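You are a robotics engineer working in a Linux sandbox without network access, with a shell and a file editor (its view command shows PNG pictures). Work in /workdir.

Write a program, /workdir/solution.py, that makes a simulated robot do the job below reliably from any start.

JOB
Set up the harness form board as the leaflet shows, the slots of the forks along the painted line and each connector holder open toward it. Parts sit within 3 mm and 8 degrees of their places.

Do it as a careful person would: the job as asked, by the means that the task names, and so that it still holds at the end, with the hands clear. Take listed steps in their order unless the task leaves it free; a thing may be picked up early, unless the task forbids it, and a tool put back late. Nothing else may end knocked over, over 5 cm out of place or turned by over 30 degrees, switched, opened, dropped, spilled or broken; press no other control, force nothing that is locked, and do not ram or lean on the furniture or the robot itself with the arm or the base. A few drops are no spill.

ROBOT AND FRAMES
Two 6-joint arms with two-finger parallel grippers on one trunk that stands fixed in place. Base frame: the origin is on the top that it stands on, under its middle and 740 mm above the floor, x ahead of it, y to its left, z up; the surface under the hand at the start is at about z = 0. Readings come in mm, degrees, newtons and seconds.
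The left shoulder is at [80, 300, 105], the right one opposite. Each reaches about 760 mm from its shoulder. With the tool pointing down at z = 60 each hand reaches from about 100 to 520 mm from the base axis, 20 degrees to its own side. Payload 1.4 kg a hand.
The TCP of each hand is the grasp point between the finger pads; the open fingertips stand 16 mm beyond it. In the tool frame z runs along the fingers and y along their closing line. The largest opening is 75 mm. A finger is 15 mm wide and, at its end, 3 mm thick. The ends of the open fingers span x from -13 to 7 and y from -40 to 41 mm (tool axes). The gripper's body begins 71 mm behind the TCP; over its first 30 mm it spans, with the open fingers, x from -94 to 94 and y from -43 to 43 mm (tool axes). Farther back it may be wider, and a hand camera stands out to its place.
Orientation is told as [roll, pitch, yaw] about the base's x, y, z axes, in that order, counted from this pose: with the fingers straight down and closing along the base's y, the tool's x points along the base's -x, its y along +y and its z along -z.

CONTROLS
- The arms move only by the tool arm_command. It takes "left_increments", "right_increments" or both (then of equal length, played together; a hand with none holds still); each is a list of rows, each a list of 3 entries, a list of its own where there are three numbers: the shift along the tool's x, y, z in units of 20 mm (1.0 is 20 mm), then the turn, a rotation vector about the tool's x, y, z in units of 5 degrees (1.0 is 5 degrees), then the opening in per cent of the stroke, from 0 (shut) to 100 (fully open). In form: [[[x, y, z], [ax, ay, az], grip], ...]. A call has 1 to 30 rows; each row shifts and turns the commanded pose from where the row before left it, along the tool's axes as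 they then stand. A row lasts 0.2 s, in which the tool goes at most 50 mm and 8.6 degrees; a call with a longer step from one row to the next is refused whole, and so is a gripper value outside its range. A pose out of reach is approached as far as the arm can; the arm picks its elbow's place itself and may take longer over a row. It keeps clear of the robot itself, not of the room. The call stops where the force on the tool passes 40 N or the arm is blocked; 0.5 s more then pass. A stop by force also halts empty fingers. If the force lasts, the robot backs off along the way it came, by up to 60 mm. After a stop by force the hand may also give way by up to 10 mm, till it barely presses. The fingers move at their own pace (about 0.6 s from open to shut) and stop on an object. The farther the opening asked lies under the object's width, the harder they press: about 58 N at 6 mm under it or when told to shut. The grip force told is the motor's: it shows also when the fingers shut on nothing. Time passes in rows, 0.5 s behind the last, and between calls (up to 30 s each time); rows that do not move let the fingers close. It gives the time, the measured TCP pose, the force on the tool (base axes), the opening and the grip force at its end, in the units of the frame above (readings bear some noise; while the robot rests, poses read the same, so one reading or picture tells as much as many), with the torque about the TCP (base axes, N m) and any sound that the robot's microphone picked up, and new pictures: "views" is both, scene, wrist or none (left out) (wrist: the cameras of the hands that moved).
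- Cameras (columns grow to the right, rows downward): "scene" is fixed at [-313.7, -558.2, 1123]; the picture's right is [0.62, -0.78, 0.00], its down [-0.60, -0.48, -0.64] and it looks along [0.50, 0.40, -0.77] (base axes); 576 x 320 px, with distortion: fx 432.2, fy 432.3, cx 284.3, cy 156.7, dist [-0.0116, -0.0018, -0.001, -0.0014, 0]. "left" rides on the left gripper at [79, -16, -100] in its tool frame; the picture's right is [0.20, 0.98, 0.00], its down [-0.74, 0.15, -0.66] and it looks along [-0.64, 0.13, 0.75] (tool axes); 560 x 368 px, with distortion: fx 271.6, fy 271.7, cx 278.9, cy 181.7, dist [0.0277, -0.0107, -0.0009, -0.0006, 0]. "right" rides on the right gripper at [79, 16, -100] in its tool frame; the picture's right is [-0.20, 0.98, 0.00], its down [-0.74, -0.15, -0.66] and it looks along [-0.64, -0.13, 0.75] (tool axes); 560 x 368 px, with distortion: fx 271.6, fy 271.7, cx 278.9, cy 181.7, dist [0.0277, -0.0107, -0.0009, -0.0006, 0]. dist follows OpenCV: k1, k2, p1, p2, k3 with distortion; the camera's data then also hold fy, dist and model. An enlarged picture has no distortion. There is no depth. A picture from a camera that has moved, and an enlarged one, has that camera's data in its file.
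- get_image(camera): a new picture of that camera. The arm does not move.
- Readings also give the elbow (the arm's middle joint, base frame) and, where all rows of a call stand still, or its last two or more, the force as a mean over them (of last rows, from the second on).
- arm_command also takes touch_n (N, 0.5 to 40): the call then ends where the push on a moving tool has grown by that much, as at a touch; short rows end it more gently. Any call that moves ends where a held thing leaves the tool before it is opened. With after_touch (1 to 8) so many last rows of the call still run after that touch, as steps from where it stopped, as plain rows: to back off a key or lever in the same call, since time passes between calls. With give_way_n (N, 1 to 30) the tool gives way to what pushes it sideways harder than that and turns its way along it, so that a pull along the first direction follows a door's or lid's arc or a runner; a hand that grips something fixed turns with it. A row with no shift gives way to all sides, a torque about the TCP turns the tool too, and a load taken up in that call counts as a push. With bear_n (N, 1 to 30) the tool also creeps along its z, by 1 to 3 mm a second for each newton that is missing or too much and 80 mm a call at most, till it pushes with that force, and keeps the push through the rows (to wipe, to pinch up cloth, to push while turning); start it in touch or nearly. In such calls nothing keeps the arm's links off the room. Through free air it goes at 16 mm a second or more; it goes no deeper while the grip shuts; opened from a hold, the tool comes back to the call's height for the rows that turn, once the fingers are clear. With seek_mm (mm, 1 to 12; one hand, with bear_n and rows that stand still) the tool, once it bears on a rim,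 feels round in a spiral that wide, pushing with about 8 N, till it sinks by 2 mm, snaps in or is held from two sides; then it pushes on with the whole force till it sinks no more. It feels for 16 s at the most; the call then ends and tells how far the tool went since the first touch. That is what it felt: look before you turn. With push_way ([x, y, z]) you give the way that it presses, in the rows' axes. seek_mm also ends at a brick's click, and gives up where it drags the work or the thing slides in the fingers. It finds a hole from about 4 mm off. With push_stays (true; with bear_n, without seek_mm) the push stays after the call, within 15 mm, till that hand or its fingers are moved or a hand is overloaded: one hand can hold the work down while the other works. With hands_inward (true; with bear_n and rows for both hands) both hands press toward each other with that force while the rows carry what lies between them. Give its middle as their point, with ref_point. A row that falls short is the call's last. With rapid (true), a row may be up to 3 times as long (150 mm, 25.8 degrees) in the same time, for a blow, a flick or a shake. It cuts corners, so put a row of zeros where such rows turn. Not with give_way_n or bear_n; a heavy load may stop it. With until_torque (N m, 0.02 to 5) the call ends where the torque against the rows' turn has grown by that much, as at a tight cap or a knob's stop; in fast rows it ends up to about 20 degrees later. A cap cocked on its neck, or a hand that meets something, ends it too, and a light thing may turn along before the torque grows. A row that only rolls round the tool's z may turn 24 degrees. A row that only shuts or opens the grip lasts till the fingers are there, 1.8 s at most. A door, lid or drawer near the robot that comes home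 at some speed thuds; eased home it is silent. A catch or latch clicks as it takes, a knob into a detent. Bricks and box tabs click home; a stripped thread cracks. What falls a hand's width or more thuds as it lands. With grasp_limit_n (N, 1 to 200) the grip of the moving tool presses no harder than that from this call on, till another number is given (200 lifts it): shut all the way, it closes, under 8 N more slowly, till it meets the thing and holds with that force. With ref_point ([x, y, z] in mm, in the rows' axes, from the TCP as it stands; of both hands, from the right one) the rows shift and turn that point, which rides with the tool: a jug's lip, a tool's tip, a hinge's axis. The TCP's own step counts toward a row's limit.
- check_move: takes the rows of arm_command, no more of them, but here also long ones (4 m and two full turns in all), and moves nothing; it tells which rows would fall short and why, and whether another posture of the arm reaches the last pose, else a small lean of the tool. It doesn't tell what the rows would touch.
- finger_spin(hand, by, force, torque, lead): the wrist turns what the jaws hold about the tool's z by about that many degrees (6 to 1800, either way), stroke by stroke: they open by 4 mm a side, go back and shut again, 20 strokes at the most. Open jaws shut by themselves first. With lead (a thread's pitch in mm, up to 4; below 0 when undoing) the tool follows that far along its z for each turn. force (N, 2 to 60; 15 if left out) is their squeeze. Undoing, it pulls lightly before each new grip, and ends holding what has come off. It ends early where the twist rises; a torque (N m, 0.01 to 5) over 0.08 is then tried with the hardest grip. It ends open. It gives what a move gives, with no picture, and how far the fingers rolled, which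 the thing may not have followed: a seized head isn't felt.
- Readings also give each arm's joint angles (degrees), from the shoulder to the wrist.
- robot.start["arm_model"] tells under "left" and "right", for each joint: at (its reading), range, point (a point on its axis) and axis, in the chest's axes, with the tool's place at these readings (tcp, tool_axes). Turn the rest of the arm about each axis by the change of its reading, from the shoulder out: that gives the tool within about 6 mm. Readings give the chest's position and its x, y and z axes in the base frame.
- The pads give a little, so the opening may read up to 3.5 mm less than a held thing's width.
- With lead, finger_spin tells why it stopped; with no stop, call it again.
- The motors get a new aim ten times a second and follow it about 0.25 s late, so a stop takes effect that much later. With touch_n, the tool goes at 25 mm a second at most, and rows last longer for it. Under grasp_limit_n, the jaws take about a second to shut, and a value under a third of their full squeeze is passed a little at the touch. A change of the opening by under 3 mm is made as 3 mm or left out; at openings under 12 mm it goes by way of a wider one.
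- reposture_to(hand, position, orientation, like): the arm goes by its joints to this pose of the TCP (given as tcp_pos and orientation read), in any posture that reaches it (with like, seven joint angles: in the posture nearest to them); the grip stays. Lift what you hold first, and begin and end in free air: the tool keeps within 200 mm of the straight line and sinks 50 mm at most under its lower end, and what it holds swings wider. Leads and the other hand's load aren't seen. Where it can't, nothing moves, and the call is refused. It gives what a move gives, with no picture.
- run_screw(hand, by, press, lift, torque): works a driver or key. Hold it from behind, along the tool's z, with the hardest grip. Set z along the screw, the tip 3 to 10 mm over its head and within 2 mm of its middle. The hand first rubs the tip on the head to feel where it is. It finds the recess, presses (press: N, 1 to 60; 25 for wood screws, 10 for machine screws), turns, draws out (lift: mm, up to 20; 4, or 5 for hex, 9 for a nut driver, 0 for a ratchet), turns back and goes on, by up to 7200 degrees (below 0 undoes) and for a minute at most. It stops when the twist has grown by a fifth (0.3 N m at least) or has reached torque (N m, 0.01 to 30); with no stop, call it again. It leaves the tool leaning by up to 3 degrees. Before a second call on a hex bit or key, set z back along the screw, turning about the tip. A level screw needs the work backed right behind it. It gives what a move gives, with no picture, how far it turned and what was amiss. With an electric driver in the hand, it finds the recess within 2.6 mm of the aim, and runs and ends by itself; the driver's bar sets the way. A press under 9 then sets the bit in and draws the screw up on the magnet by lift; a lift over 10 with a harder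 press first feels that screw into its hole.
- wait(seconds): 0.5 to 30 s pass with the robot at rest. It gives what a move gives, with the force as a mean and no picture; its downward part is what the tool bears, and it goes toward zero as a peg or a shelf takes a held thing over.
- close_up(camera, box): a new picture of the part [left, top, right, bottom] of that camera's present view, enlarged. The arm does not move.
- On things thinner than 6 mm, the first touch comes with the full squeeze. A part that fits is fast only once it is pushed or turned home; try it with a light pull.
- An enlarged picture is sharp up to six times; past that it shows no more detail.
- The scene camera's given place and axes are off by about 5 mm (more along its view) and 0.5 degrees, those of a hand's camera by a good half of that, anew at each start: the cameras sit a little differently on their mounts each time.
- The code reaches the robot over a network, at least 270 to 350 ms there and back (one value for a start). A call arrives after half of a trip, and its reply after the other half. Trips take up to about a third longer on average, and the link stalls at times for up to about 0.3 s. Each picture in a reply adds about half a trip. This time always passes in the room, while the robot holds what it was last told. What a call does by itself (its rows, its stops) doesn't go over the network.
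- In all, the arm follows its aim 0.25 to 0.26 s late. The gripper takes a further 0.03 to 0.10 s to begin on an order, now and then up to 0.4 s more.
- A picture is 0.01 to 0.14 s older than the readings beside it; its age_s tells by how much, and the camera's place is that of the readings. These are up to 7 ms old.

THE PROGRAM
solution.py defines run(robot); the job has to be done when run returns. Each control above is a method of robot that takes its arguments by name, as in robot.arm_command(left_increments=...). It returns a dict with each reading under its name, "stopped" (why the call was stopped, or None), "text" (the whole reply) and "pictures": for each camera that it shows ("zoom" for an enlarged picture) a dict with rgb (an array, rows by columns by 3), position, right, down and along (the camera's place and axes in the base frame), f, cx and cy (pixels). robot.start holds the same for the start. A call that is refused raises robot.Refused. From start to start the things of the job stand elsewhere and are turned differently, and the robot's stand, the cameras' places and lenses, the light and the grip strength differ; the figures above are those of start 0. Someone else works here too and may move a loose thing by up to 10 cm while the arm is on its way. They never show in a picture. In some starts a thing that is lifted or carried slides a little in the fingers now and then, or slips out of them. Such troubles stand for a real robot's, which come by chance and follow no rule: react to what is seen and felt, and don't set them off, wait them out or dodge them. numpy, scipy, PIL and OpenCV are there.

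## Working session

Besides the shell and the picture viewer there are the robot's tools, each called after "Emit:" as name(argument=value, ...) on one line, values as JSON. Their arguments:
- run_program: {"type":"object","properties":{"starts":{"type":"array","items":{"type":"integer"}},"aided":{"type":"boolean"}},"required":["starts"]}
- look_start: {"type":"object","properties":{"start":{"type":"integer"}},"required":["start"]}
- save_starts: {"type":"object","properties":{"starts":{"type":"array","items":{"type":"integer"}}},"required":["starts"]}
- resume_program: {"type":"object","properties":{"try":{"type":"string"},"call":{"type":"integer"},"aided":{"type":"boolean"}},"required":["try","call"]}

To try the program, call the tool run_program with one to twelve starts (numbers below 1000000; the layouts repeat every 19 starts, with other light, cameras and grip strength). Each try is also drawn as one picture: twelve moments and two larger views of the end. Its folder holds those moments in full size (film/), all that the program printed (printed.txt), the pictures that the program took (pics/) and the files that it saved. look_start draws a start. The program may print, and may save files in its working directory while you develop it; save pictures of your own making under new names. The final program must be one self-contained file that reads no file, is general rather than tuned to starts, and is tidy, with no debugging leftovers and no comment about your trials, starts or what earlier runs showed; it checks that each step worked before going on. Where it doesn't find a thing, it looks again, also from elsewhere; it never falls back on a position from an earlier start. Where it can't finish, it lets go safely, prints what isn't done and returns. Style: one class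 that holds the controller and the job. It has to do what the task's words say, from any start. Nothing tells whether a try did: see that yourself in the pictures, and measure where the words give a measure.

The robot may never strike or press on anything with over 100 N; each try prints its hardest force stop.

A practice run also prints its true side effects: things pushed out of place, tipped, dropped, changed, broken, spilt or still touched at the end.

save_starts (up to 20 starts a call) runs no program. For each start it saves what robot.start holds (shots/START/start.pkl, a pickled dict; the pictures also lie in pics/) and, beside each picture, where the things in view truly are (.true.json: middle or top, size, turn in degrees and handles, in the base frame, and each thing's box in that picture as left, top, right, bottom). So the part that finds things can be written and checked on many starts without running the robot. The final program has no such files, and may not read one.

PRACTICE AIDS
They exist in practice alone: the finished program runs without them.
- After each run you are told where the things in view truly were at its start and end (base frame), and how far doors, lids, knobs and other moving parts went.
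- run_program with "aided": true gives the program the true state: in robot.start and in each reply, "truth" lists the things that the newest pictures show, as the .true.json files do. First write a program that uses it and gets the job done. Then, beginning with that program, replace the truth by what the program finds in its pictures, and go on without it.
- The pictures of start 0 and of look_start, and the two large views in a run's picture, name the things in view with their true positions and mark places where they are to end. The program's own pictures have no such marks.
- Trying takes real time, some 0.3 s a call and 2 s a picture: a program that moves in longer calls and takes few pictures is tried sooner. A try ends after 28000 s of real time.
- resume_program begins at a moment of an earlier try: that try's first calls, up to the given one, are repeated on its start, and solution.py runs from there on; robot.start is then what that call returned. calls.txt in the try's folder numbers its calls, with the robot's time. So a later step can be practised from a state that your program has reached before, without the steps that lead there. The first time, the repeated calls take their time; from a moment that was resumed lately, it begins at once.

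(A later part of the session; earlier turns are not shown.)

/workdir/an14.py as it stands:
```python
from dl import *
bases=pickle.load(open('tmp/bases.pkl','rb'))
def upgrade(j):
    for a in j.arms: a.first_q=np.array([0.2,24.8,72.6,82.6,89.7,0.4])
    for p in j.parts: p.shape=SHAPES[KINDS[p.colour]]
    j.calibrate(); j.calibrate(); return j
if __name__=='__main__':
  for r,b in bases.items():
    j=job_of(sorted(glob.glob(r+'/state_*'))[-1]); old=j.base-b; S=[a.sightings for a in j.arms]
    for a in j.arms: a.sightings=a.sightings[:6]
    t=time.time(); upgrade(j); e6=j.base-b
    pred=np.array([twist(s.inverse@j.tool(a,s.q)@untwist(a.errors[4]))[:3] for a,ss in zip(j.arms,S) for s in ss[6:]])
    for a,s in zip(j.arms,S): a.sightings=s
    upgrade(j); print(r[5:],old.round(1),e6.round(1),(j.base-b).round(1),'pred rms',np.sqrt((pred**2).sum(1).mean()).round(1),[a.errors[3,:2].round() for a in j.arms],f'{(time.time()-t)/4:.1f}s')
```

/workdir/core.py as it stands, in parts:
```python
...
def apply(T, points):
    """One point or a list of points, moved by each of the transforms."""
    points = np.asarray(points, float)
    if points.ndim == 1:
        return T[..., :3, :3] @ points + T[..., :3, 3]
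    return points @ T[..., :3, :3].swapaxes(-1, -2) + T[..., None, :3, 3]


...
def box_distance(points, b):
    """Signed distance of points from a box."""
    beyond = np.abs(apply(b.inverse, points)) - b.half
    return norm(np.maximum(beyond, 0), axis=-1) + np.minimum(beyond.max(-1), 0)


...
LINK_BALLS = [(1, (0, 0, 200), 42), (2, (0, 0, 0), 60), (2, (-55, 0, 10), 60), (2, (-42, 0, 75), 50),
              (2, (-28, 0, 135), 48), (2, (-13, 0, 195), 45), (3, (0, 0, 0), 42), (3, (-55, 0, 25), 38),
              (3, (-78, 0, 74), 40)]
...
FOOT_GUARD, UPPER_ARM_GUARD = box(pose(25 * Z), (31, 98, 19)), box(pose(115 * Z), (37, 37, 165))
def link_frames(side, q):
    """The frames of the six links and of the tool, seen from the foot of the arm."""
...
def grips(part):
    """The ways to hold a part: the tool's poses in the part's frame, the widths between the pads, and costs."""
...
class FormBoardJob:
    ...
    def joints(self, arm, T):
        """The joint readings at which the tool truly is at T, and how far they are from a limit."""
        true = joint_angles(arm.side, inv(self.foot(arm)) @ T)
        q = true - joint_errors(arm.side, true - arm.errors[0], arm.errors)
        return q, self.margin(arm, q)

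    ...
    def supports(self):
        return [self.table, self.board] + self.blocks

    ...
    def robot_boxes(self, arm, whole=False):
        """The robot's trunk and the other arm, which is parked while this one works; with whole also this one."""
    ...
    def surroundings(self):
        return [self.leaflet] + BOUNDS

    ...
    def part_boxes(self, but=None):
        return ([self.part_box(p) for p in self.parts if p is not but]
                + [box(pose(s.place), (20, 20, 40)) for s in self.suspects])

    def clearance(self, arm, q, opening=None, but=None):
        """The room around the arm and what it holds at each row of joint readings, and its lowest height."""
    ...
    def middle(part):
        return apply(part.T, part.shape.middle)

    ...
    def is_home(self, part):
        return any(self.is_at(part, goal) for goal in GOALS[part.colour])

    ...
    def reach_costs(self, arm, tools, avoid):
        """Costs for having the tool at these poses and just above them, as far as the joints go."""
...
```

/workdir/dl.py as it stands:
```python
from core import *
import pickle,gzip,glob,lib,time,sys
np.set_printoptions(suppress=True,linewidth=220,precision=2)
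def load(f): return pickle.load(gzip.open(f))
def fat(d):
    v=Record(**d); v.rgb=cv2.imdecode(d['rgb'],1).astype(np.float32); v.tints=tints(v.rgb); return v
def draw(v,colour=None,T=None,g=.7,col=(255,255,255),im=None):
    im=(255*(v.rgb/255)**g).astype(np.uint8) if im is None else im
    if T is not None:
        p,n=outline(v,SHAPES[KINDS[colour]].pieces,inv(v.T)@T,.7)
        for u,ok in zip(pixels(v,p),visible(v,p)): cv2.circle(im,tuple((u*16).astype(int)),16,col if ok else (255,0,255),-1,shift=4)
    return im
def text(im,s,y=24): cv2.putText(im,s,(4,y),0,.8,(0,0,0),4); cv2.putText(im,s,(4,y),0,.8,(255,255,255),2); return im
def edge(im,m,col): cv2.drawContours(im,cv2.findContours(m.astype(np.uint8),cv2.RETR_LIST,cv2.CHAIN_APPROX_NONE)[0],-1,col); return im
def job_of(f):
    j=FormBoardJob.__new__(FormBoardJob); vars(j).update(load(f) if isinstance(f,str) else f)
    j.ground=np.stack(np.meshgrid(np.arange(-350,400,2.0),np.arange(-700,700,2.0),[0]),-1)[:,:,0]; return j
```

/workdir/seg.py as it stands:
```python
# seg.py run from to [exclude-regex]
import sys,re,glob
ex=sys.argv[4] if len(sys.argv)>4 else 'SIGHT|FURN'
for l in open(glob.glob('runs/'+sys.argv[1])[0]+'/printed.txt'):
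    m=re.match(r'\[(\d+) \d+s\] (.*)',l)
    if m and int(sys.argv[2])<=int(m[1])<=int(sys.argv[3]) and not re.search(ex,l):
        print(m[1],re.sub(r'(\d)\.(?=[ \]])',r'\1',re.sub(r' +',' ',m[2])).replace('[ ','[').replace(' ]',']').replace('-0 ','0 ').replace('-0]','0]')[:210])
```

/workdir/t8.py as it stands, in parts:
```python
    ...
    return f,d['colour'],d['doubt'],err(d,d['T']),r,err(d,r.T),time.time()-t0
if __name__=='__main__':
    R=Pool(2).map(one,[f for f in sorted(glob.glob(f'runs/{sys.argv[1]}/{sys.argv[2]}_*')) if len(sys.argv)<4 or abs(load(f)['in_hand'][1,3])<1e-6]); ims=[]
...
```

```bash
cd /workdir && python seg.py 026_start5017 200 330 'glide|SIGHT|FURN' | cut -c1-190 | head -75
```

```text
205 FINGERS 0 -> 19.8 53.1 F [3.8 2 2.9]
206 TAKE None ['left']
210 HELD yellow change [1.6 0.5 0.2 0.4 -1.2 -0.9] doubt 0.21 lead 0.25 0 0.1s yellow at [-0.6 -79.7 65.1] tilt 1.2 yaw -90.9 | err [-0.8 -0.1 0.1] dtilt -0.8 dyaw -0.5
213 PRESS (7,) {'rows': 10} -> 4.3 moved [-1.04 0.6 -17.83] [-0.1 0 0.1] F [-4.2 1.6 5.3]
215 HELD yellow change [0.2 0.6 -0.1 0.4 -0.2 -0.9] doubt 0.26 lead 0.25 0 0.1s yellow at [0 -77.6 35.5] tilt 1.0 yaw -90.6 | err [-1.1 -0.1 -0.5] dtilt 0.0 dyaw -1.2
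215 INSERT True ['left']
216 FINGERS 40.8 -> 40.7 0.0 F [0.1 -0.6 2.4]
218 RELEASE None []
220 ID yellow at [-0.5 -77.4 35.8] tilt 1.5 yaw -90.6 | err [-0.6 0.2 -0.2] dtilt 1.5 dyaw -1.2 doubt 0.29 lead 0.23 0 dist 197 0.3s
220 NEXT yellow 1.0s ('yellow at [130.2 400.6 30.2] tilt 0.0 yaw 7.6 | err [-4 0.4 -0.8] dtilt 0.0 dyaw 3.1', array([70., -78]))
220 PLAN yellow 0.2s 36 ['left lean -25 close 60 tip [2 4 48] -> [70 -78 5] up']
224 ID yellow at [134 399.2 28.9] tilt 1.0 yaw 4.3 | err [-0.2 -1 -2.1] dtilt 1.0 dyaw -0.2 doubt 0.20 lead 0.13 0 dist 196 0.3s
224 PLAN yellow 0.2s 36 ['left lean -25 close 60 tip [2 4 48] -> [70 -78 5] up']
230 FINGERS 0 -> 19.8 53.0 F [4.2 3.9 5]
231 TAKE None ['left']
235 HELD yellow change [-0.8 0.5 -1.3 0.2 1.4 0.2] doubt 0.39 lead 0.25 0 0.1s yellow at [69.4 -77.4 65.3] tilt 1.8 yaw -89.4 | err [-1.7 0.2 1.3] dtilt -0.2 dyaw 0.0
238 PRESS (7,) {'rows': 10} -> 5.6 moved [-0.92 0.52 -18.64] [-0.1 0 -0.1] F [-4.4 1.8 4.7]
240 HELD yellow change [0.9 1.6 -1.5 1.4 -0.9 0.7] doubt 0.31 lead 0.25 0 0.1s yellow at [70.1 -77.5 35.3] tilt 2.0 yaw -89.4 | err [-0.1 0.2 -0.7] dtilt 2.0 dyaw 0.0
240 INSERT True ['left']
241 FINGERS 40.8 -> 41.0 0.1 F [-0.3 0.7 1.6]
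243 RELEASE None []
245 ID yellow at [69.9 -77.6 35.5] tilt 1.5 yaw -89.8 | err [-0.2 0.1 -0.5] dtilt 1.5 dyaw -0.3 doubt 0.17 lead 0.24 0 dist 197 0.4s
245 NEXT yellow 0.3s ('yellow at [193.2 -252.6 30.2] tilt 0.0 yaw 22.4 | err [-2.7 0.7 -0.8] dtilt 0.0 dyaw -1.1', array([-70., 78]))
245 PLAN yellow 0.3s 40 ['left lean -30 close -30 tip [5 -3 48] -> [-70 78 5] up']
249 ID yellow at [194.6 -254.3 29.7] tilt 1.2 yaw -66.8 | err [-1.3 -1 -1.3] dtilt 1.2 dyaw -0.3 doubt 0.17 lead 0.13 0 dist 195 0.4s
249 PLAN yellow 0.3s 39 ['left lean -30 close 30 tip [5 3 48] -> [-70 78 5] up']
253 ID yellow at [194.9 -252.6 30.6] tilt 1.0 yaw -65.9 | err [-1.1 0.7 -0.4] dtilt 1.0 dyaw 0.6 doubt 0.16 lead 0.24 0 dist 189 0.4s
253 PLAN yellow 0.3s 39 ['left lean -30 close 60 tip [3 5 48] -> [-70 78 5] up']
257 ID yellow at [194.4 -254.6 30.1] tilt 0.9 yaw -66.8 | err [-1.5 -1.2 -0.9] dtilt 0.9 dyaw -0.4 doubt 0.16 lead 0.25 0 dist 192 0.4s
257 PLAN yellow 0.3s 39 ['left lean -30 close 30 tip [5 3 48] -> [-70 78 5] up']
261 ID yellow at [195 -252.4 31.1] tilt 1.1 yaw -65.8 | err [-1 1 0.1] dtilt 1.1 dyaw 0.6 doubt 0.18 lead 0.25 0 dist 191 0.3s
261 PLAN yellow 0.3s 39 ['left lean -30 close 60 tip [3 5 48] -> [-70 78 5] up']
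265 ID yellow at [194.5 -254.9 30.1] tilt 1.0 yaw -68.2 | err [-1.4 -1.6 -0.9] dtilt 1.0 dyaw -1.7 doubt 0.20 lead 0.25 0 dist 192 0.3s
265 PLAN yellow 0.3s 39 ['left lean -30 close 30 tip [5 3 48] -> [-70 78 5] up']
269 ID yellow at [194.8 -252.2 30.2] tilt 1.0 yaw -66.0 | err [-1.1 1.2 -0.8] dtilt 1.0 dyaw 0.5 doubt 0.14 lead 0.25 0 dist 191 0.5s
269 PLAN yellow 0.3s 39 ['left lean -30 close 60 tip [3 5 48] -> [-70 78 5] up']
273 ID yellow at [194.4 -254.8 30.2] tilt 1.0 yaw -68.2 | err [-1.5 -1.5 -0.8] dtilt 1.0 dyaw -1.8 doubt 0.17 lead 0.25 0 dist 191 0.3s
273 PLAN yellow 0.3s 39 ['left lean -30 close 30 tip [5 3 48] -> [-70 78 5] up']
277 ID yellow at [194.4 -252.3 30.2] tilt 0.9 yaw -66.1 | err [-1.5 1 -0.8] dtilt 0.9 dyaw 0.3 doubt 0.17 lead 0.25 0 dist 191 0.4s
277 PLAN yellow 0.3s 39 ['left lean -30 close 60 tip [3 5 48] -> [-70 78 5] up']
281 ID yellow at [195.5 -254 30.8] tilt 1.1 yaw -66.3 | err [-0.4 -0.7 -0.2] dtilt 1.1 dyaw 0.1 doubt 0.18 lead 0.25 0 dist 192 0.4s
281 PLAN yellow 0.3s 39 ['left lean -30 close 30 tip [5 3 48] -> [-70 78 5] up']
285 ID yellow at [195.1 -252.2 30.6] tilt 0.9 yaw -66.1 | err [-0.9 1.2 -0.4] dtilt 0.9 dyaw 0.3 doubt 0.16 lead 0.25 0 dist 191 0.4s
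285 PLAN yellow 0.3s 39 ['left lean -30 close 60 tip [3 5 48] -> [-70 78 5] up']
289 ID yellow at [194.7 -254.6 30.6] tilt 1.0 yaw -68.4 | err [-1.3 -1.2 -0.4] dtilt 1.0 dyaw -1.9 doubt 0.17 lead 0.25 0 dist 192 0.3s
289 PLAN yellow 0.3s 39 ['left lean -30 close 30 tip [5 3 48] -> [-70 78 5] up']
293 ID yellow at [195.4 -252.7 31.4] tilt 1.7 yaw -67.4 | err [-0.6 0.7 0.4] dtilt 1.7 dyaw -0.9 doubt 0.20 lead 0.05 0 dist 191 0.4s
293 NEXT yellow 0.3s ('yellow at [196.6 -253.4 30.2] tilt 0.0 yaw -67.3 | err [0.6 0 -0.8] dtilt 0.0 dyaw -0.9', array([-70., 78]))
293 PLAN yellow 0.3s 39 ['left lean -30 close 60 tip [3 5 48] -> [-70 78 5] up']
297 ID yellow at [194.5 -254.5 30.1] tilt 0.9 yaw -67.7 | err [-1.4 -1.2 -0.9] dtilt 0.9 dyaw -1.3 doubt 0.17 lead 0.16 0 dist 192 0.3s
297 PLAN yellow 0.3s 39 ['left lean -30 close 30 tip [5 3 48] -> [-70 78 5] up']
301 ID yellow at [194.8 -252.7 31] tilt 1.2 yaw -66.0 | err [-1.1 0.7 0] dtilt 1.2 dyaw 0.5 doubt 0.18 lead 0.25 0 dist 190 0.4s
301 PLAN yellow 0.3s 39 ['left lean -30 close 60 tip [3 5 48] -> [-70 78 5] up']
305 ID yellow at [194.5 -254.6 30.6] tilt 1.1 yaw -68.2 | err [-1.4 -1.3 -0.4] dtilt 1.1 dyaw -1.8 doubt 0.18 lead 0.25 0 dist 192 0.4s
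305 PLAN yellow 0.3s 39 ['left lean -30 close 30 tip [5 3 48] -> [-70 78 5] up']
309 ID yellow at [194.9 -252.2 30.1] tilt 1.0 yaw -66.1 | err [-1.1 1.2 -0.9] dtilt 1.0 dyaw 0.3 doubt 0.16 lead 0.25 0 dist 191 0.4s
309 PLAN yellow 0.3s 39 ['left lean -30 close 60 tip [3 5 48] -> [-70 78 5] up']
313 ID yellow at [194.4 -255 30.5] tilt 1.1 yaw -66.2 | err [-1.5 -1.7 -0.5] dtilt 1.1 dyaw 0.2 doubt 0.18 lead 0.25 0 dist 191 0.4s
313 PLAN yellow 0.3s 39 ['left lean -30 close 30 tip [5 3 48] -> [-70 78 5] up']
317 ID yellow at [194.9 -252.3 30.6] tilt 1.0 yaw -67.3 | err [-1 1 -0.4] dtilt 1.0 dyaw -0.9 doubt 0.14 lead 0.25 0 dist 192 0.4s
317 PLAN yellow 0.3s 39 ['left lean -30 close 60 tip [3 5 48] -> [-70 78 5] up']
321 ID yellow at [194.7 -254.7 30.7] tilt 1.2 yaw -67.7 | err [-1.2 -1.3 -0.3] dtilt 1.2 dyaw -1.3 doubt 0.17 lead 0.25 0 dist 191 0.4s
321 PLAN yellow 0.3s 39 ['left lean -30 close 30 tip [5 3 48] -> [-70 78 5] up']
325 ID yellow at [195.1 -252.1 30.4] tilt 1.0 yaw -67.2 | err [-0.8 1.2 -0.6] dtilt 1.0 dyaw -0.8 doubt 0.15 lead 0.25 0 dist 191 0.4s
325 PLAN yellow 0.3s 39 ['left lean -30 close 60 tip [3 5 48] -> [-70 78 5] up']
329 ID yellow at [194.1 -254 27.9] tilt 1.1 yaw -67.1 | err [-1.9 -0.7 -3.1] dtilt 1.1 dyaw -0.7 doubt 0.23 lead 0.25 0 dist 191 0.3s
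329 PLAN yellow 0.3s 39 ['left lean -30 close 30 tip [5 3 48] -> [-70 78 5] up']
```

```bash
cd /workdir && python seg.py 026_start5021 0 700 'glide|SIGHT|FURN|PRESS|HELD|FINGERS|RELEASE|TAKE|BLOB|INSERT True' | cut -c1-190 | awk '$1>150' | head -120
```

```text
156 ID green at [69.7 -155.7 26.6] tilt 0.9 yaw 89.7 | err [0.6 0.7 -0.4] dtilt 0.9 dyaw -0.8 doubt 0.07 lead 0.25 0 dist 196 0.4s
156 NEXT red 0.2s ('red at [-141.3 177 21.3] tilt 0.0 yaw 27.4 | err [0.7 -0.3 -0.7] dtilt 0.0 dyaw -0.1', array([0., 156]))
156 PLAN red 0.1s 44 ['left lean 10 close 0 tip [-2 0 22] -> [0 156 5] up']
160 ID red at [-141.8 177.4 21.8] tilt 0.8 yaw 27.0 | err [0.2 0 -0.2] dtilt 0.8 dyaw -0.5 doubt 0.09 lead 0.25 0 dist 195 0.3s
160 PLAN red 0.2s 41 ['left lean 10 close 0 tip [-2 0 22] -> [0 156 5] up']
181 ID red at [0.2 156.5 27.1] tilt 0.6 yaw -90.3 | err [0.3 0.3 0.1] dtilt 0.6 dyaw 0.2 doubt 0.16 lead 0.25 0 dist 194 0.4s
181 NEXT yellow 3.3s ('yellow at [-132.9 -113.5 30.2] tilt 0.0 yaw -8.7 | err [0.6 1.2 -0.8] dtilt 0.0 dyaw -1.3', array([-70., 78]))
181 PLAN yellow 0.5s 36 ['left lean -20 close 30 tip [3 2 48] -> [-70 78 5] up']
185 ID yellow at [-134.1 -114.6 31] tilt 1.4 yaw -5.7 | err [-0.7 0.1 0] dtilt 1.4 dyaw 1.7 doubt 0.28 lead 0.20 0 dist 200 0.4s
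185 PLAN yellow 0.4s 35 ['left lean -20 close 60 tip [2 3 48] -> [-70 78 5] up']
189 ID yellow at [-133.7 -115.2 31.2] tilt 1.2 yaw -9.6 | err [-0.2 -0.5 0.2] dtilt 1.2 dyaw -2.2 doubt 0.24 lead 0.25 0 dist 198 0.4s
189 PLAN yellow 0.4s 36 ['left lean -20 close 60 tip [2 3 48] -> [-70 78 5] up']
211 ID yellow at [-70.3 77.6 35.7] tilt 1.5 yaw -0.5 | err [0.6 -0.2 -0.3] dtilt 1.5 dyaw -0.0 doubt 0.17 lead 0.25 0 dist 197 0.3s
211 NEXT yellow 0.5s ('yellow at [196.6 301.2 30.2] tilt 0.0 yaw -91.7 | err [-3.4 1.8 -0.8] dtilt 0.0 dyaw 1.8', array([70., -78]))
211 PLAN yellow 0.2s 45 ['left lean -35 close 120 tip [-3 5 49] -> [70 -78 5] up']
215 ID yellow at [197.3 300.3 29.4] tilt 1.4 yaw -93.6 | err [-2.7 0.9 -1.6] dtilt 1.4 dyaw -0.1 doubt 0.18 lead 0.16 0 dist 191 0.4s
215 PLAN yellow 0.2s 43 ['left lean -35 close 120 tip [-3 5 49] -> [70 -78 5] up']
240 ID yellow at [69.3 -78.4 35.8] tilt 2.3 yaw -90.3 | err [-0.6 0.1 -0.2] dtilt 2.3 dyaw 2.2 doubt 0.21 lead 0.25 0 dist 188 0.4s
240 NEXT yellow 0.2s None
240 NUDGE ('yellow',) {'by_dragging': False}
240 INSPECT [-144 69 11] 0
244 ID yellow at [-143.8 69.6 12] tilt 90.5 yaw -80.9 up [0.98 0.18 -0.01] | err [1.1 -0.8 1] dtilt -0.5 doubt 0.27 lead 0.21 0 dist 228 0.4s
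244 NEXT yellow 0.2s None
244 NUDGE ('yellow',) {'by_dragging': True}
251 INSPECT [-158 85 11] 0
255 ID yellow at [-143.5 70.1 11.9] tilt 94.9 yaw -106.4 up [0.98 0.18 -0.09] | err [1.4 -0.3 0.9] dtilt 3.9 doubt 0.26 lead 0.08 0 dist 241 0.4s
255 NEXT yellow 0.5s ('yellow at [-143.1 69.5 12.8] tilt 94.9 yaw -106.4 up [0.98 0.18 -0.09] | err [1.8 -0.9 1.8] dtilt 3.9', array([0., -78]))
255 PLAN yellow 0.5s 116 ['left lean 95 close 11 tip [-1 0 45] -> [11 -92 31] bed']
259 ID yellow at [-144.6 70.8 12.1] tilt 87.8 yaw -68.5 up [0.98 0.22 0.04] | err [0.3 0.4 1.1] dtilt -3.2 doubt 0.43 lead 0.15 0 dist 199 0.3s
259 PLAN yellow 0.0s None None
259 NEXT yellow 0.3s None
259 NUDGE ('yellow',) {'by_dragging': False}
259 INSPECT [-144 71 11] 0
263 ID yellow at [-145 70.8 12.7] tilt 88.7 yaw -72.5 up [0.98 0.21 0.02] | err [-0.1 0.4 1.7] dtilt -2.3 doubt 0.32 lead 0.24 0 dist 241 0.3s
263 NEXT yellow 0.2s None
263 NUDGE ('yellow',) {'by_dragging': True}
270 INSPECT [-158 85 11] 0
274 ID yellow at [-145.1 72.1 13.1] tilt 88.2 yaw -71.1 up [0.98 0.2 0.03] | err [-0.2 1.7 2.1] dtilt -2.8 doubt 0.33 lead 0.02 0 dist 213 0.4s
274 NEXT yellow 0.5s ('yellow at [-143.7 71.2 10.9] tilt 90.0 yaw -79.9 up [0.98 0.2 0] | err [1.2 0.8 -0.1] dtilt -1.0', array([0., -78]))
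274 PLAN yellow 0.5s 122 ['left lean 90 close 12 tip [-1 0 45] -> [-190 285 11] bed']
278 ID yellow at [-144.6 70.7 12.2] tilt 87.7 yaw -67.9 up [0.98 0.22 0.04] | err [0.3 0.3 1.2] dtilt -3.3 doubt 0.41 lead 0.10 0 dist 200 0.4s
278 PLAN yellow 0.0s None None
278 NEXT yellow 0.2s None
278 NUDGE ('yellow',) {'by_dragging': False}
278 INSPECT [-144 71 11] 0
282 ID yellow at [-145.4 71.6 12.9] tilt 88.9 yaw -73.9 up [0.98 0.19 0.02] | err [-0.5 1.2 1.9] dtilt -2.1 doubt 0.27 lead 0.17 0 dist 226 0.4s
282 NEXT yellow 0.2s None
282 NUDGE ('yellow',) {'by_dragging': True}
289 INSPECT [-158 85 11] 0
293 ID yellow at [-145.3 72.1 12.7] tilt 88.6 yaw -72.3 up [0.98 0.18 0.02] | err [-0.4 1.7 1.7] dtilt -2.4 doubt 0.26 lead 0.03 0 dist 210 0.4s
293 NEXT blue 3.1s ('blue at [-187.8 -310.7 30.2] tilt 0.0 yaw -96.9 | err [2.3 -0.5 -0.8] dtilt 0.0 dyaw 0.6', array([0., 0]))
293 PLAN blue 0.2s 35 ['left lean 0 close 0 tip [0 0 31] -> [0 0 5] up']
297 ID blue at [-187.7 -309.1 30.5] tilt 0.4 yaw -97.2 | err [2.4 1.1 -0.5] dtilt 0.4 dyaw 0.3 doubt 0.40 lead 0.25 0 dist 193 0.3s
297 PLAN blue 0.2s 33 ['left lean 0 close 0 tip [0 0 31] -> [0 0 5] up']
318 ID blue at [-0.1 0 35.5] tilt 0.5 yaw -89.3 | err [0.4 -0.1 -0.5] dtilt 0.5 dyaw 1.2 doubt 0.19 lead 0.25 0 dist 192 0.3s
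318 NEXT blue 1.6s ('blue at [-225.4 203.2 30.2] tilt 0.0 yaw 75.2 | err [0.4 0.1 -0.8] dtilt 0.0 dyaw -0.3', array([0., 78]))
318 PLAN blue 0.2s 33 ['left lean 0 close 0 tip [0 0 31] -> [0 78 5] up']
322 ID blue at [-225.5 203.6 30.8] tilt 0.4 yaw 76.0 | err [0.3 0.5 -0.2] dtilt 0.4 dyaw 0.5 doubt 0.33 lead 0.25 0 dist 193 0.2s
322 PLAN blue 0.2s 32 ['left lean 0 close 0 tip [0 0 31] -> [0 78 5] up']
344 ID blue at [0.4 78 36] tilt 0.4 yaw 90.4 | err [0.2 -0.2 0] dtilt 0.4 dyaw 0.9 doubt 0.26 lead 0.25 0 dist 192 0.3s
344 NEXT blue 0.7s ('blue at [-182.2 367.2 30.2] tilt 0.0 yaw -52.3 | err [-0.8 1.5 -0.8] dtilt 0.0 dyaw 0.2', array([-70., 0]))
344 PLAN blue 0.2s 33 ['left lean -5 close 180 tip [-1 0 31] -> [-70 0 5] up']
348 ID blue at [-180.9 366 30.5] tilt 0.3 yaw -52.3 | err [0.5 0.2 -0.5] dtilt 0.3 dyaw 0.2 doubt 0.42 lead 0.25 0 dist 194 0.3s
348 PLAN blue 0.2s 33 ['left lean -5 close 180 tip [-1 0 31] -> [-70 0 5] up']
370 ID blue at [-70 -0.5 35.7] tilt 0.3 yaw 90.3 | err [0.5 -0.2 -0.3] dtilt 0.3 dyaw 0.8 doubt 0.26 lead 0.25 0 dist 189 0.5s
370 NEXT blue 0.5s None
370 NUDGE ('blue',) {'by_dragging': False}
370 INSPECT [-167 -64 30] 0
374 ID blue at [-167.2 -64 30.5] tilt 0.0 yaw 11.2 | err [0.8 -0.6 -0.5] dtilt 0.0 dyaw 0.7 doubt 0.19 lead 0.25 0 dist 220 0.3s
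374 NEXT blue 0.5s None
374 NUDGE ('blue',) {'by_dragging': True}
381 INSPECT [-147 -64 30] 0
385 ID blue at [-167 -63.5 30] tilt 0.5 yaw 10.4 | err [1 -0.1 -1] dtilt 0.5 dyaw -0.1 doubt 0.16 lead 0.25 0 dist 254 0.3s
385 NEXT blue 0.5s None
385 NUDGE ('blue',) {'by_dragging': False}
385 INSPECT [-167 -64 30] 0
389 ID blue at [-166.8 -63.5 30] tilt 0.4 yaw 10.0 | err [1.3 -0.1 -1] dtilt 0.4 dyaw -0.5 doubt 0.28 lead 0.25 0 dist 223 0.3s
389 NEXT blue 0.5s None
389 NUDGE ('blue',) {'by_dragging': True}
396 INSPECT [-147 -64 30] 0
400 ID blue at [-167 -63.6 30.1] tilt 0.3 yaw 10.5 | err [1 -0.2 -0.9] dtilt 0.3 dyaw -0.0 doubt 0.26 lead 0.25 0 dist 229 0.3s
400 NEXT blue 0.5s None
400 NUDGE ('blue',) {'by_dragging': False}
400 INSPECT [-167 -64 30] 0
406 ID blue at [-166 -60.2 28.6] tilt 0.4 yaw 9.9 | err [2 3.2 -2.4] dtilt 0.4 dyaw -0.6 doubt 0.23 lead 0.25 0 dist 245 0.3s
406 NEXT blue 0.5s None
406 NUDGE ('blue',) {'by_dragging': True}
415 INSPECT [-147 -62 30] 0
419 ID blue at [-167.1 -63.6 30.2] tilt 0.2 yaw 10.1 | err [1 -0.1 -0.8] dtilt 0.2 dyaw -0.4 doubt 0.22 lead 0.25 0 dist 220 0.3s
419 INSPECT [-70 78 36] 0
423 ID red at [-0.3 155.1 27.3] tilt 0.4 yaw -90.1 | err [-0.1 -1.1 0.3] dtilt 0.4 dyaw 0.4 doubt 0.25 lead 0.25 0 dist 314 0.4s
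424 ID blue at [-0.7 -0.4 35.8] tilt 0.1 yaw 90.0 | err [-0.2 -0.6 -0.2] dtilt 0.1 dyaw 0.5 doubt 0.38 lead 0.25 0 dist 217 0.4s
425 ID blue at [0.9 78.6 35.2] tilt 0.5 yaw -91.1 | err [0.7 0.4 -0.8] dtilt 0.5 dyaw -0.6 doubt 0.35 lead 0.25 0 dist 256 0.3s
426 ID yellow at [-70.4 77.3 35.5] tilt 2.4 yaw 0.3 | err [0.5 -0.5 -0.5] dtilt 2.4 dyaw 0.8 doubt 0.18 lead 0.24 0 dist 220 0.4s
426 INSPECT [70 -156 26] 0
430 ID yellow at [69.4 -78.1 35.5] tilt 2.5 yaw 0.8 | err [-0.4 0.3 -0.5] dtilt 2.5 dyaw 3.3 doubt 0.27 lead 0.25 0 dist 223 0.4s
431 ID green at [68.6 -155.6 27.3] tilt 0.3 yaw 90.1 | err [-0.5 0.8 0.3] dtilt 0.3 dyaw -0.4 doubt 0.24 lead 0.25 0 dist 219 0.4s
431 INSPECT [-70 0 36] 0
435 ID blue at [-69.1 0.6 34.3] tilt 0.1 yaw -91.6 | err [1.4 0.8 -1.7] dtilt 0.1 dyaw -1.1 doubt 0.17 lead 0.25 0 dist 228 0.4s
435 INSPECT [-70 -156 26] 0
439 ID black at [-70.1 -156.3 27.3] tilt 0.6 yaw 90.1 | err [-0.3 -0.1 0.3] dtilt 0.6 dyaw 0.6 doubt 0.38 lead 0.25 0 dist 241 0.4s
439 INSPECT None []
439 NEXT yellow 0.6s ('yellow at [-143.8 71.2 10.8] tilt 90.0 yaw -80.0 up [0.98 0.18 0] | err [1.1 0.8 -0.2] dtilt -1.0', array([0., -78]))
439 PLAN yellow 0.5s 122 ['left lean 90 close 10 tip [-1 0 45] -> [10 -91 31] bed']
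443 ID yellow at [-144.6 70.8 12.2] tilt 87.6 yaw -66.7 up [0.98 0.19 0.04] | err [0.3 0.4 1.2] dtilt -3.4 doubt 0.41 lead 0.12 0 dist 196 0.4s
443 PLAN yellow 0.1s None None
443 NEXT yellow 0.2s None
443 NUDGE ('yellow',) {'by_dragging': False}
443 INSPECT [-144 71 11] 0
447 ID yellow at [-145 70.9 12.4] tilt 88.8 yaw -72.2 up [0.98 0.18 0.02] | err [-0.1 0.5 1.4] dtilt -2.2 doubt 0.34 lead 0.20 0 dist 219 0.4s
447 NEXT yellow 0.2s None
447 NUDGE ('yellow',) {'by_dragging': True}
454 INSPECT [-158 85 11] 0
458 ID yellow at [-145.4 71.4 12.8] tilt 89.0 yaw -74.1 up [0.98 0.2 0.02] | err [-0.5 1 1.8] dtilt -2.0 doubt 0.29 lead 0.09 0 dist 230 0.4s
458 NEXT yellow 0.2s None
458 NUDGE ('yellow',) {'by_dragging': False}
458 INSPECT [-144 71 11] 0
462 ID yellow at [-145.1 71.6 12.4] tilt 89.2 yaw -75.6 up [0.98 0.21 0.01] | err [-0.2 1.2 1.4] dtilt -1.8 doubt 0.26 lead 0.19 0 dist 224 0.4s
462 NEXT yellow 0.2s None
462 NUDGE ('yellow',) {'by_dragging': True}
```

```bash
cd /workdir && python seg.py 026_start5021 244 252 'SIGHT|FURN' | cut -c1-220; python seg.py 026_start5021 374 382 'SIGHT|FURN' | cut -c1-220; sed -n 244,252p runs/026_start5021/calls.txt | cut -c1-200; ls -d runs/*_start5 runs/*_start100 runs/*_start24 runs/*_start43 2>/dev/null; cat t11.py; for r in runs/*_start100; do python seg.py $(basename $r) 0 700 | grep -E 'PLAN|NUDGE|CHECK' | cut -c1-200; done
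```

```text
244 ID yellow at [-143.8 69.6 12] tilt 90.5 yaw -80.9 up [0.98 0.18 -0.01] | err [1.1 -0.8 1] dtilt -0.5 doubt 0.27 lead 0.21 0 dist 228 0.4s
244 NEXT yellow 0.2s None
244 NUDGE ('yellow',) {'by_dragging': True}
247 glide True miss [0.3 -0.3 0.3] [-0.1 0.2 -0.2] F [-0.1 0.7 2.3] op 0.0 
248 glide True miss [0.9 -0.5 -1.3] [0 -0.1 0.1] F [1.3 2.8 1.1] op 0.0 
250 glide True miss [0.3 1.3 -0.5] [0.3 -0.1 -0.1] F [-0.1 -2 -2.7] op 0.0 
251 INSPECT [-158 85 11] 0
374 ID blue at [-167.2 -64 30.5] tilt 0.0 yaw 11.2 | err [0.8 -0.6 -0.5] dtilt 0.0 dyaw 0.7 doubt 0.19 lead 0.25 0 dist 220 0.3s
374 NEXT blue 0.5s None
374 NUDGE ('blue',) {'by_dragging': True}
377 glide True miss [-2.3 -0.1 0.9] [-0.2 0.1 -0.5] F [0.4 0.9 1.2] op 0.0 
378 glide True miss [0.9 -0.6 0.6] [-0.1 0.2 -0.3] F [0.4 0.5 1.5] op 0.0 
380 glide True miss [1.6 -0.3 -1.2] [-0.1 0 0] F [-0.3 -0.5 -2.5] op 0.0 
381 INSPECT [-147 -64 30] 0
244 411.9 s close_up
245 413.6 s check_move
246 416.4 s arm_command
247 417.9 s arm_command
248 419.1 s arm_command
249 423.2 s arm_command
250 425.4 s arm_command
251 427.3 s arm_command
252 427.7 s check_move
runs/019_start100
from dl import *
j=job_of(sys.argv[1])
def gname(G): return f"lean {np.degrees(np.arctan2(G[2,0],-G[2,2])):.0f} close {np.degrees(np.arctan2(-G[0,1],G[1,1])):.0f} tip {apply(G,16*Z).round()}"
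from an14 import upgrade; upgrade(j)
for p in j.parts:
    if not j.is_home(p):
        t=time.time(); r=j.plan(p,j.open_goals(p.colour)[0],[])
        print(p.colour,f'{time.time()-t:.1f}s',r and (round(r.cost),[f"{n} {gname(G)} -> {S[:3,3].round()} {'up' if S[2,2]>.9 else 'bed'}" for n,G,S in [(r.arm.name,r.grip,r.spot)]]))
73 PLAN black 0.2s 37 ['left lean 0 close 180 tip [0 0 22] -> [-70 -156 5] up']
78 PLAN black 0.2s 34 ['left lean 0 close 180 tip [0 0 22] -> [-70 -156 5] up']
100 PLAN green 0.1s 38 ['left lean 0 close 0 tip [0 0 22] -> [70 -156 5] up']
104 PLAN green 0.2s 36 ['left lean 0 close 0 tip [0 0 22] -> [70 -156 5] up']
126 PLAN red 0.1s 44 ['left lean 10 close 0 tip [-2 0 22] -> [0 156 5] up']
130 PLAN red 0.1s 41 ['left lean 10 close 0 tip [-2 0 22] -> [0 156 5] up']
153 PLAN yellow 0.3s 36 ['left lean -20 close 30 tip [3 2 48] -> [-70 78 5] up']
157 PLAN yellow 0.3s 35 ['left lean -20 close 30 tip [3 2 48] -> [-70 78 5] up']
180 PLAN yellow 0.2s 47 ['left lean -30 close 120 tip [-3 5 48] -> [0 -78 5] up']
184 PLAN yellow 0.2s 47 ['left lean -40 close -90 tip [0 -7 50] -> [0 -78 5] up']
188 PLAN yellow 0.1s 46 ['left lean -40 close -90 tip [0 -7 50] -> [0 -78 5] up']
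213 NUDGE ('yellow',) {'by_dragging': False}
217 PLAN yellow 1.3s 225 ['left lean 85 close 12 tip [-5 -1 45] -> [76 18 31] bed', 'left lean 40 close 12 tip [-3 -1 54] -> [70 -78 5] up']
221 PLAN yellow 1.6s 223 ['left lean 85 close 12 tip [-5 -1 45] -> [75 17 31] bed', 'left lean 45 close 12 tip [-3 -1 54] -> [70 -78 5] up']
240 PLAN yellow 0.2s 116 ['left lean 40 close 8 tip [-3 0 54] -> [70 -78 5] up']
244 PLAN yellow 0.2s 115 ['left lean 40 close 8 tip [-3 0 54] -> [70 -78 5] up']
265 PLAN blue 0.2s 33 ['left lean 0 close 180 tip [0 0 31] -> [0 0 5] up']
269 PLAN blue 0.2s 32 ['left lean 0 close 180 tip [0 0 31] -> [0 0 5] up']
291 PLAN blue 0.1s 32 ['left lean -5 close 180 tip [-1 0 31] -> [0 78 5] up']
295 PLAN blue 0.1s 33 ['left lean -5 close 180 tip [-1 0 31] -> [0 78 5] up']
316 PLAN blue 0.2s 33 ['left lean 0 close 0 tip [0 0 31] -> [-70 0 5] up']
320 PLAN blue 0.2s 33 ['left lean 0 close 0 tip [0 0 31] -> [-70 0 5] up']
342 PLAN blue 0.3s 34 ['left lean 5 close 180 tip [1 0 31] -> [-70 -78 5] up']
346 PLAN blue 0.2s 34 ['left lean 5 close 180 tip [1 0 31] -> [-70 -78 5] up']
```

```bash
cd /workdir && cat dl.py | head -40; ls runs/026_start5021/state*; cat > an15.py <<'E'
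from dl import *
import core
def gname(G): return f"lean {np.degrees(np.arctan2(G[2,0],-G[2,2])):.0f} close {np.degrees(np.arctan2(-G[0,1],G[1,1])):.0f} tip {apply(G,16*Z).round()}"
def why(j,arm,q,opening,part):
    hand = arm.balls[:, :3] + opening / 2 * arm.balls[:, 4:] * Y
    frames, read = j.frames(arm, q), link_frames(arm.side, q)
    out={}
    def put(n,d): i=d.argmin(); out[n]=(round(float(d[i]),1),int(i))
    put('footguard',box_distance(apply(read[6], hand), FOOT_GUARD)-arm.balls[:,3])
    put('armguard',box_distance(apply(inv(read[1]) @ read[6], hand), UPPER_ARM_GUARD)-arm.balls[:,3])
    c=np.vstack([apply(frames[6],hand)]+[apply(frames[l],[ce]) for l,ce,r in LINK_BALLS]); r=np.r_[arm.balls[:,3],[x[2] for x in LINK_BALLS]]
    for n,bs in (('sup',j.supports()),('sur',j.surroundings()),('rob',j.robot_boxes(arm)),('part',j.part_boxes(part))):
        for k,b in enumerate(bs): put(f'{n}{k}',box_distance(c,b)-r)
    return sorted(out.items(),key=lambda x:x[1][0])[:3]
if __name__=='__main__':
  j=job_of(sys.argv[1]); print('base',j.base,[a.errors[3].round(1) for a in j.arms],[a.errors[0].round(1) for a in j.arms],len(j.arms[0].balls))
  for p in j.parts:
    if not j.is_home(p) and (len(sys.argv)<3 or p.colour==sys.argv[2]):
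        tools,w,gc=grips(p); T=p.T@tools
        for arm in j.arms:
            rc=j.reach_costs(arm,T,[]); u=np.where(np.isfinite(rc))[0]
            print(p.colour,j.middle(p).round(),arm.name,'reachable',len(u),'of',len(T))
            if len(u):
                q,m=j.joints(arm,T[u]); room=j.clearance(arm,q,w[u]+9,p)[0]
                for i in np.argsort(-room)[:6]: print('  ',gname(tools[u[i]]),q[i].round(),m[i].round(1),why(j,arm,q[i],w[u[i]]+9,p))
E
python an15.py $(ls runs/026_start5021/state* | tail -1)
```

```text
from core import *
import pickle,gzip,glob,lib,time,sys
np.set_printoptions(suppress=True,linewidth=220,precision=2)
def load(f): return pickle.load(gzip.open(f))
def fat(d):
    v=Record(**d); v.rgb=cv2.imdecode(d['rgb'],1).astype(np.float32); v.tints=tints(v.rgb); return v
def draw(v,colour=None,T=None,g=.7,col=(255,255,255),im=None):
    im=(255*(v.rgb/255)**g).astype(np.uint8) if im is None else im
    if T is not None:
        p,n=outline(v,SHAPES[KINDS[colour]].pieces,inv(v.T)@T,.7)
        for u,ok in zip(pixels(v,p),visible(v,p)): cv2.circle(im,tuple((u*16).astype(int)),16,col if ok else (255,0,255),-1,shift=4)
    return im
def text(im,s,y=24): cv2.putText(im,s,(4,y),0,.8,(0,0,0),4); cv2.putText(im,s,(4,y),0,.8,(255,255,255),2); return im
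def edge(im,m,col): cv2.drawContours(im,cv2.findContours(m.astype(np.uint8),cv2.RETR_LIST,cv2.CHAIN_APPROX_NONE)[0],-1,col); return im
def job_of(f):
    j=FormBoardJob.__new__(FormBoardJob); vars(j).update(load(f) if isinstance(f,str) else f)
    j.ground=np.stack(np.meshgrid(np.arange(-350,400,2.0),np.arange(-700,700,2.0),[0]),-1)[:,:,0]; return j
runs/026_start5021/state_0240.pkz
runs/026_start5021/state_0244.pkz
runs/026_start5021/state_0259.pkz
runs/026_start5021/state_0263.pkz
runs/026_start5021/state_0278.pkz
runs/026_start5021/state_0282.pkz
runs/026_start5021/state_0370.pkz
runs/026_start5021/state_0374.pkz
runs/026_start5021/state_0385.pkz
runs/026_start5021/state_0389.pkz
runs/026_start5021/state_0400.pkz
runs/026_start5021/state_0406.pkz
runs/026_start5021/state_0443.pkz
runs/026_start5021/state_0447.pkz
runs/026_start5021/state_0458.pkz
runs/026_start5021/state_0462.pkz
runs/026_start5021/state_0477.pkz
runs/026_start5021/state_0481.pkz
runs/026_start5021/state_0492.pkz
runs/026_start5021/state_0496.pkz
runs/026_start5021/state_0507.pkz
runs/026_start5021/state_0513.pkz
runs/026_start5021/state_0526.pkz
runs/026_start5021/state_0532.pkz
runs/026_start5021/state_0566.pkz
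runs/026_start5021/state_0570.pkz
runs/026_start5021/state_0581.pkz
runs/026_start5021/state_0585.pkz
runs/026_start5021/state_0596.pkz
runs/026_start5021/state_0604.pkz
runs/026_start5021/state_0615.pkz
runs/026_start5021/state_0619.pkz
runs/026_start5021/state_0631.pkz
runs/026_start5021/state_0635.pkz
runs/026_start5021/state_0646.pkz
runs/026_start5021/state_0650.pkz
runs/026_start5021/state_0683.pkz
base [-316.51 -342.97   -0.63] [array([-6.8, -1.1, -1.9,  0. , -0.8,  0. ]), array([-9.1,  1. , -4.1,  0.4, -1.3, -0. ])] [array([-0.5, -0.2,  0.4, -2.1, -1. , -0.6]), array([-0.4,  0.8, -0.5, -2.1, -1.2, -0.8])] 61
blue [-167.  -63.   30.] left reachable 258 of 1278
   lean 20 close -90 tip [ 0.  1. 25.] [ 47. -13. 143.  70. 101. -31.] 18.2 [('rob4', (-1.2, 23)), ('armguard', (-0.1, 17)), ('sup0', (21.9, 0))]
   lean 25 close -90 tip [ 0.  5. 16.] [ 48.  -7. 143.  68. 103. -29.] 20.1 [('armguard', (-1.7, 58)), ('rob4', (-0.3, 23)), ('sup0', (12.8, 0))]
   lean 20 close -90 tip [ 0.  2. 21.] [ 46. -13. 143.  69. 101. -31.] 19.2 [('rob4', (-1.8, 23)), ('armguard', (-1.6, 17)), ('sup0', (18.6, 0))]
   lean 25 close -90 tip [ 0.  2. 21.] [ 49.  -7. 142.  70. 103. -28.] 18.5 [('armguard', (-2.5, 58)), ('rob4', (1.4, 23)), ('sup0', (18.2, 0))]
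   lean 25 close -90 tip [ 0.  1. 25.] [ 49.  -7. 141.  70. 103. -28.] 17.6 [('armguard', (-2.8, 58)), ('rob4', (2.5, 23)), ('sup0', (21.4, 0))]
   lean 20 close -90 tip [ 0.  4. 16.] [ 46. -12. 145.  67. 102. -32.] 20.7 [('rob4', (-3.5, 48)), ('armguard', (-2.3, 17)), ('sup0', (13.0, 0))]
blue [-167.  -63.   30.] right reachable 24 of 1278
   lean -60 close 90 tip [ 0.  1. 25.] [ 75.  36.  95.  -7.  68. -12.] 65.7 [('rob6', (-7.9, 42)), ('rob4', (-3.8, 45)), ('sup0', (-2.8, 57))]
   lean -55 close 90 tip [ 0.  1. 25.] [ 76.  38.  89.   3.  69. -14.] 63.5 [('rob6', (-8.5, 42)), ('rob9', (-7.5, 69)), ('rob4', (-5.6, 45))]
   lean -60 close 90 tip [ 0.  4. 24.] [ 75.  37.  94.  -7.  68. -12.] 65.8 [('rob6', (-9.3, 42)), ('sup0', (-4.6, 57)), ('rob4', (-4.4, 45))]
   lean -55 close 90 tip [ 0.  4. 23.] [ 76.  38.  88.   3.  70. -14.] 62.8 [('rob6', (-10.1, 42)), ('rob9', (-8.4, 69)), ('rob4', (-7.9, 53))]
   lean -60 close 90 tip [ 0. 10. 21.] [ 76.  38.  93.  -7.  68. -12.] 66.1 [('rob6', (-11.7, 42)), ('sup0', (-7.6, 57)), ('rob4', (-5.4, 45))]
   lean -55 close 90 tip [ 0.  9. 20.] [ 76.  40.  87.   3.  70. -14.] 61.6 [('rob6', (-12.7, 42)), ('rob4', (-10.0, 53)), ('rob9', (-9.0, 69))]
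yellow [-143.   69.   12.] left reachable 136 of 1170
   lean 95 close 11 tip [-1. -0. 45.] [-38. -13. 139.  57.  92. -29.] 31.0 [('armguard', (2.8, 58)), ('part0', (4.5, 18)), ('sup0', (9.7, 0))]
   lean 95 close 11 tip [-5. -1. 45.] [-38. -12. 140.  56.  92. -29.] 32.0 [('armguard', (2.0, 58)), ('part0', (2.7, 21)), ('sup0', (6.2, 0))]
   lean 80 close 11 tip [-1. -0. 45.] [-47. -28. 147.  52.  83. -37.] 27.7 [('armguard', (0.2, 58)), ('sup0', (8.7, 2)), ('rob4', (9.2, 58))]
   lean 80 close 11 tip [-5. -1. 44.] [-47. -28. 148.  51.  83. -37.] 27.1 [('armguard', (-0.1, 58)), ('sup0', (5.3, 2)), ('rob4', (9.3, 58))]
   lean 100 close 11 tip [-1. -0. 45.] [-36.  -8. 136.  59.  94. -27.] 28.9 [('part0', (-0.4, 21)), ('armguard', (7.4, 58)), ('sup0', (9.1, 0))]
   lean 90 close 11 tip [-1. -0. 45.] [-41. -18. 142.  55.  89. -32.] 32.9 [('armguard', (-0.5, 58)), ('part0', (8.5, 18)), ('sup0', (9.5, 2))]
yellow [-143.   69.   12.] right reachable 0 of 1170
```

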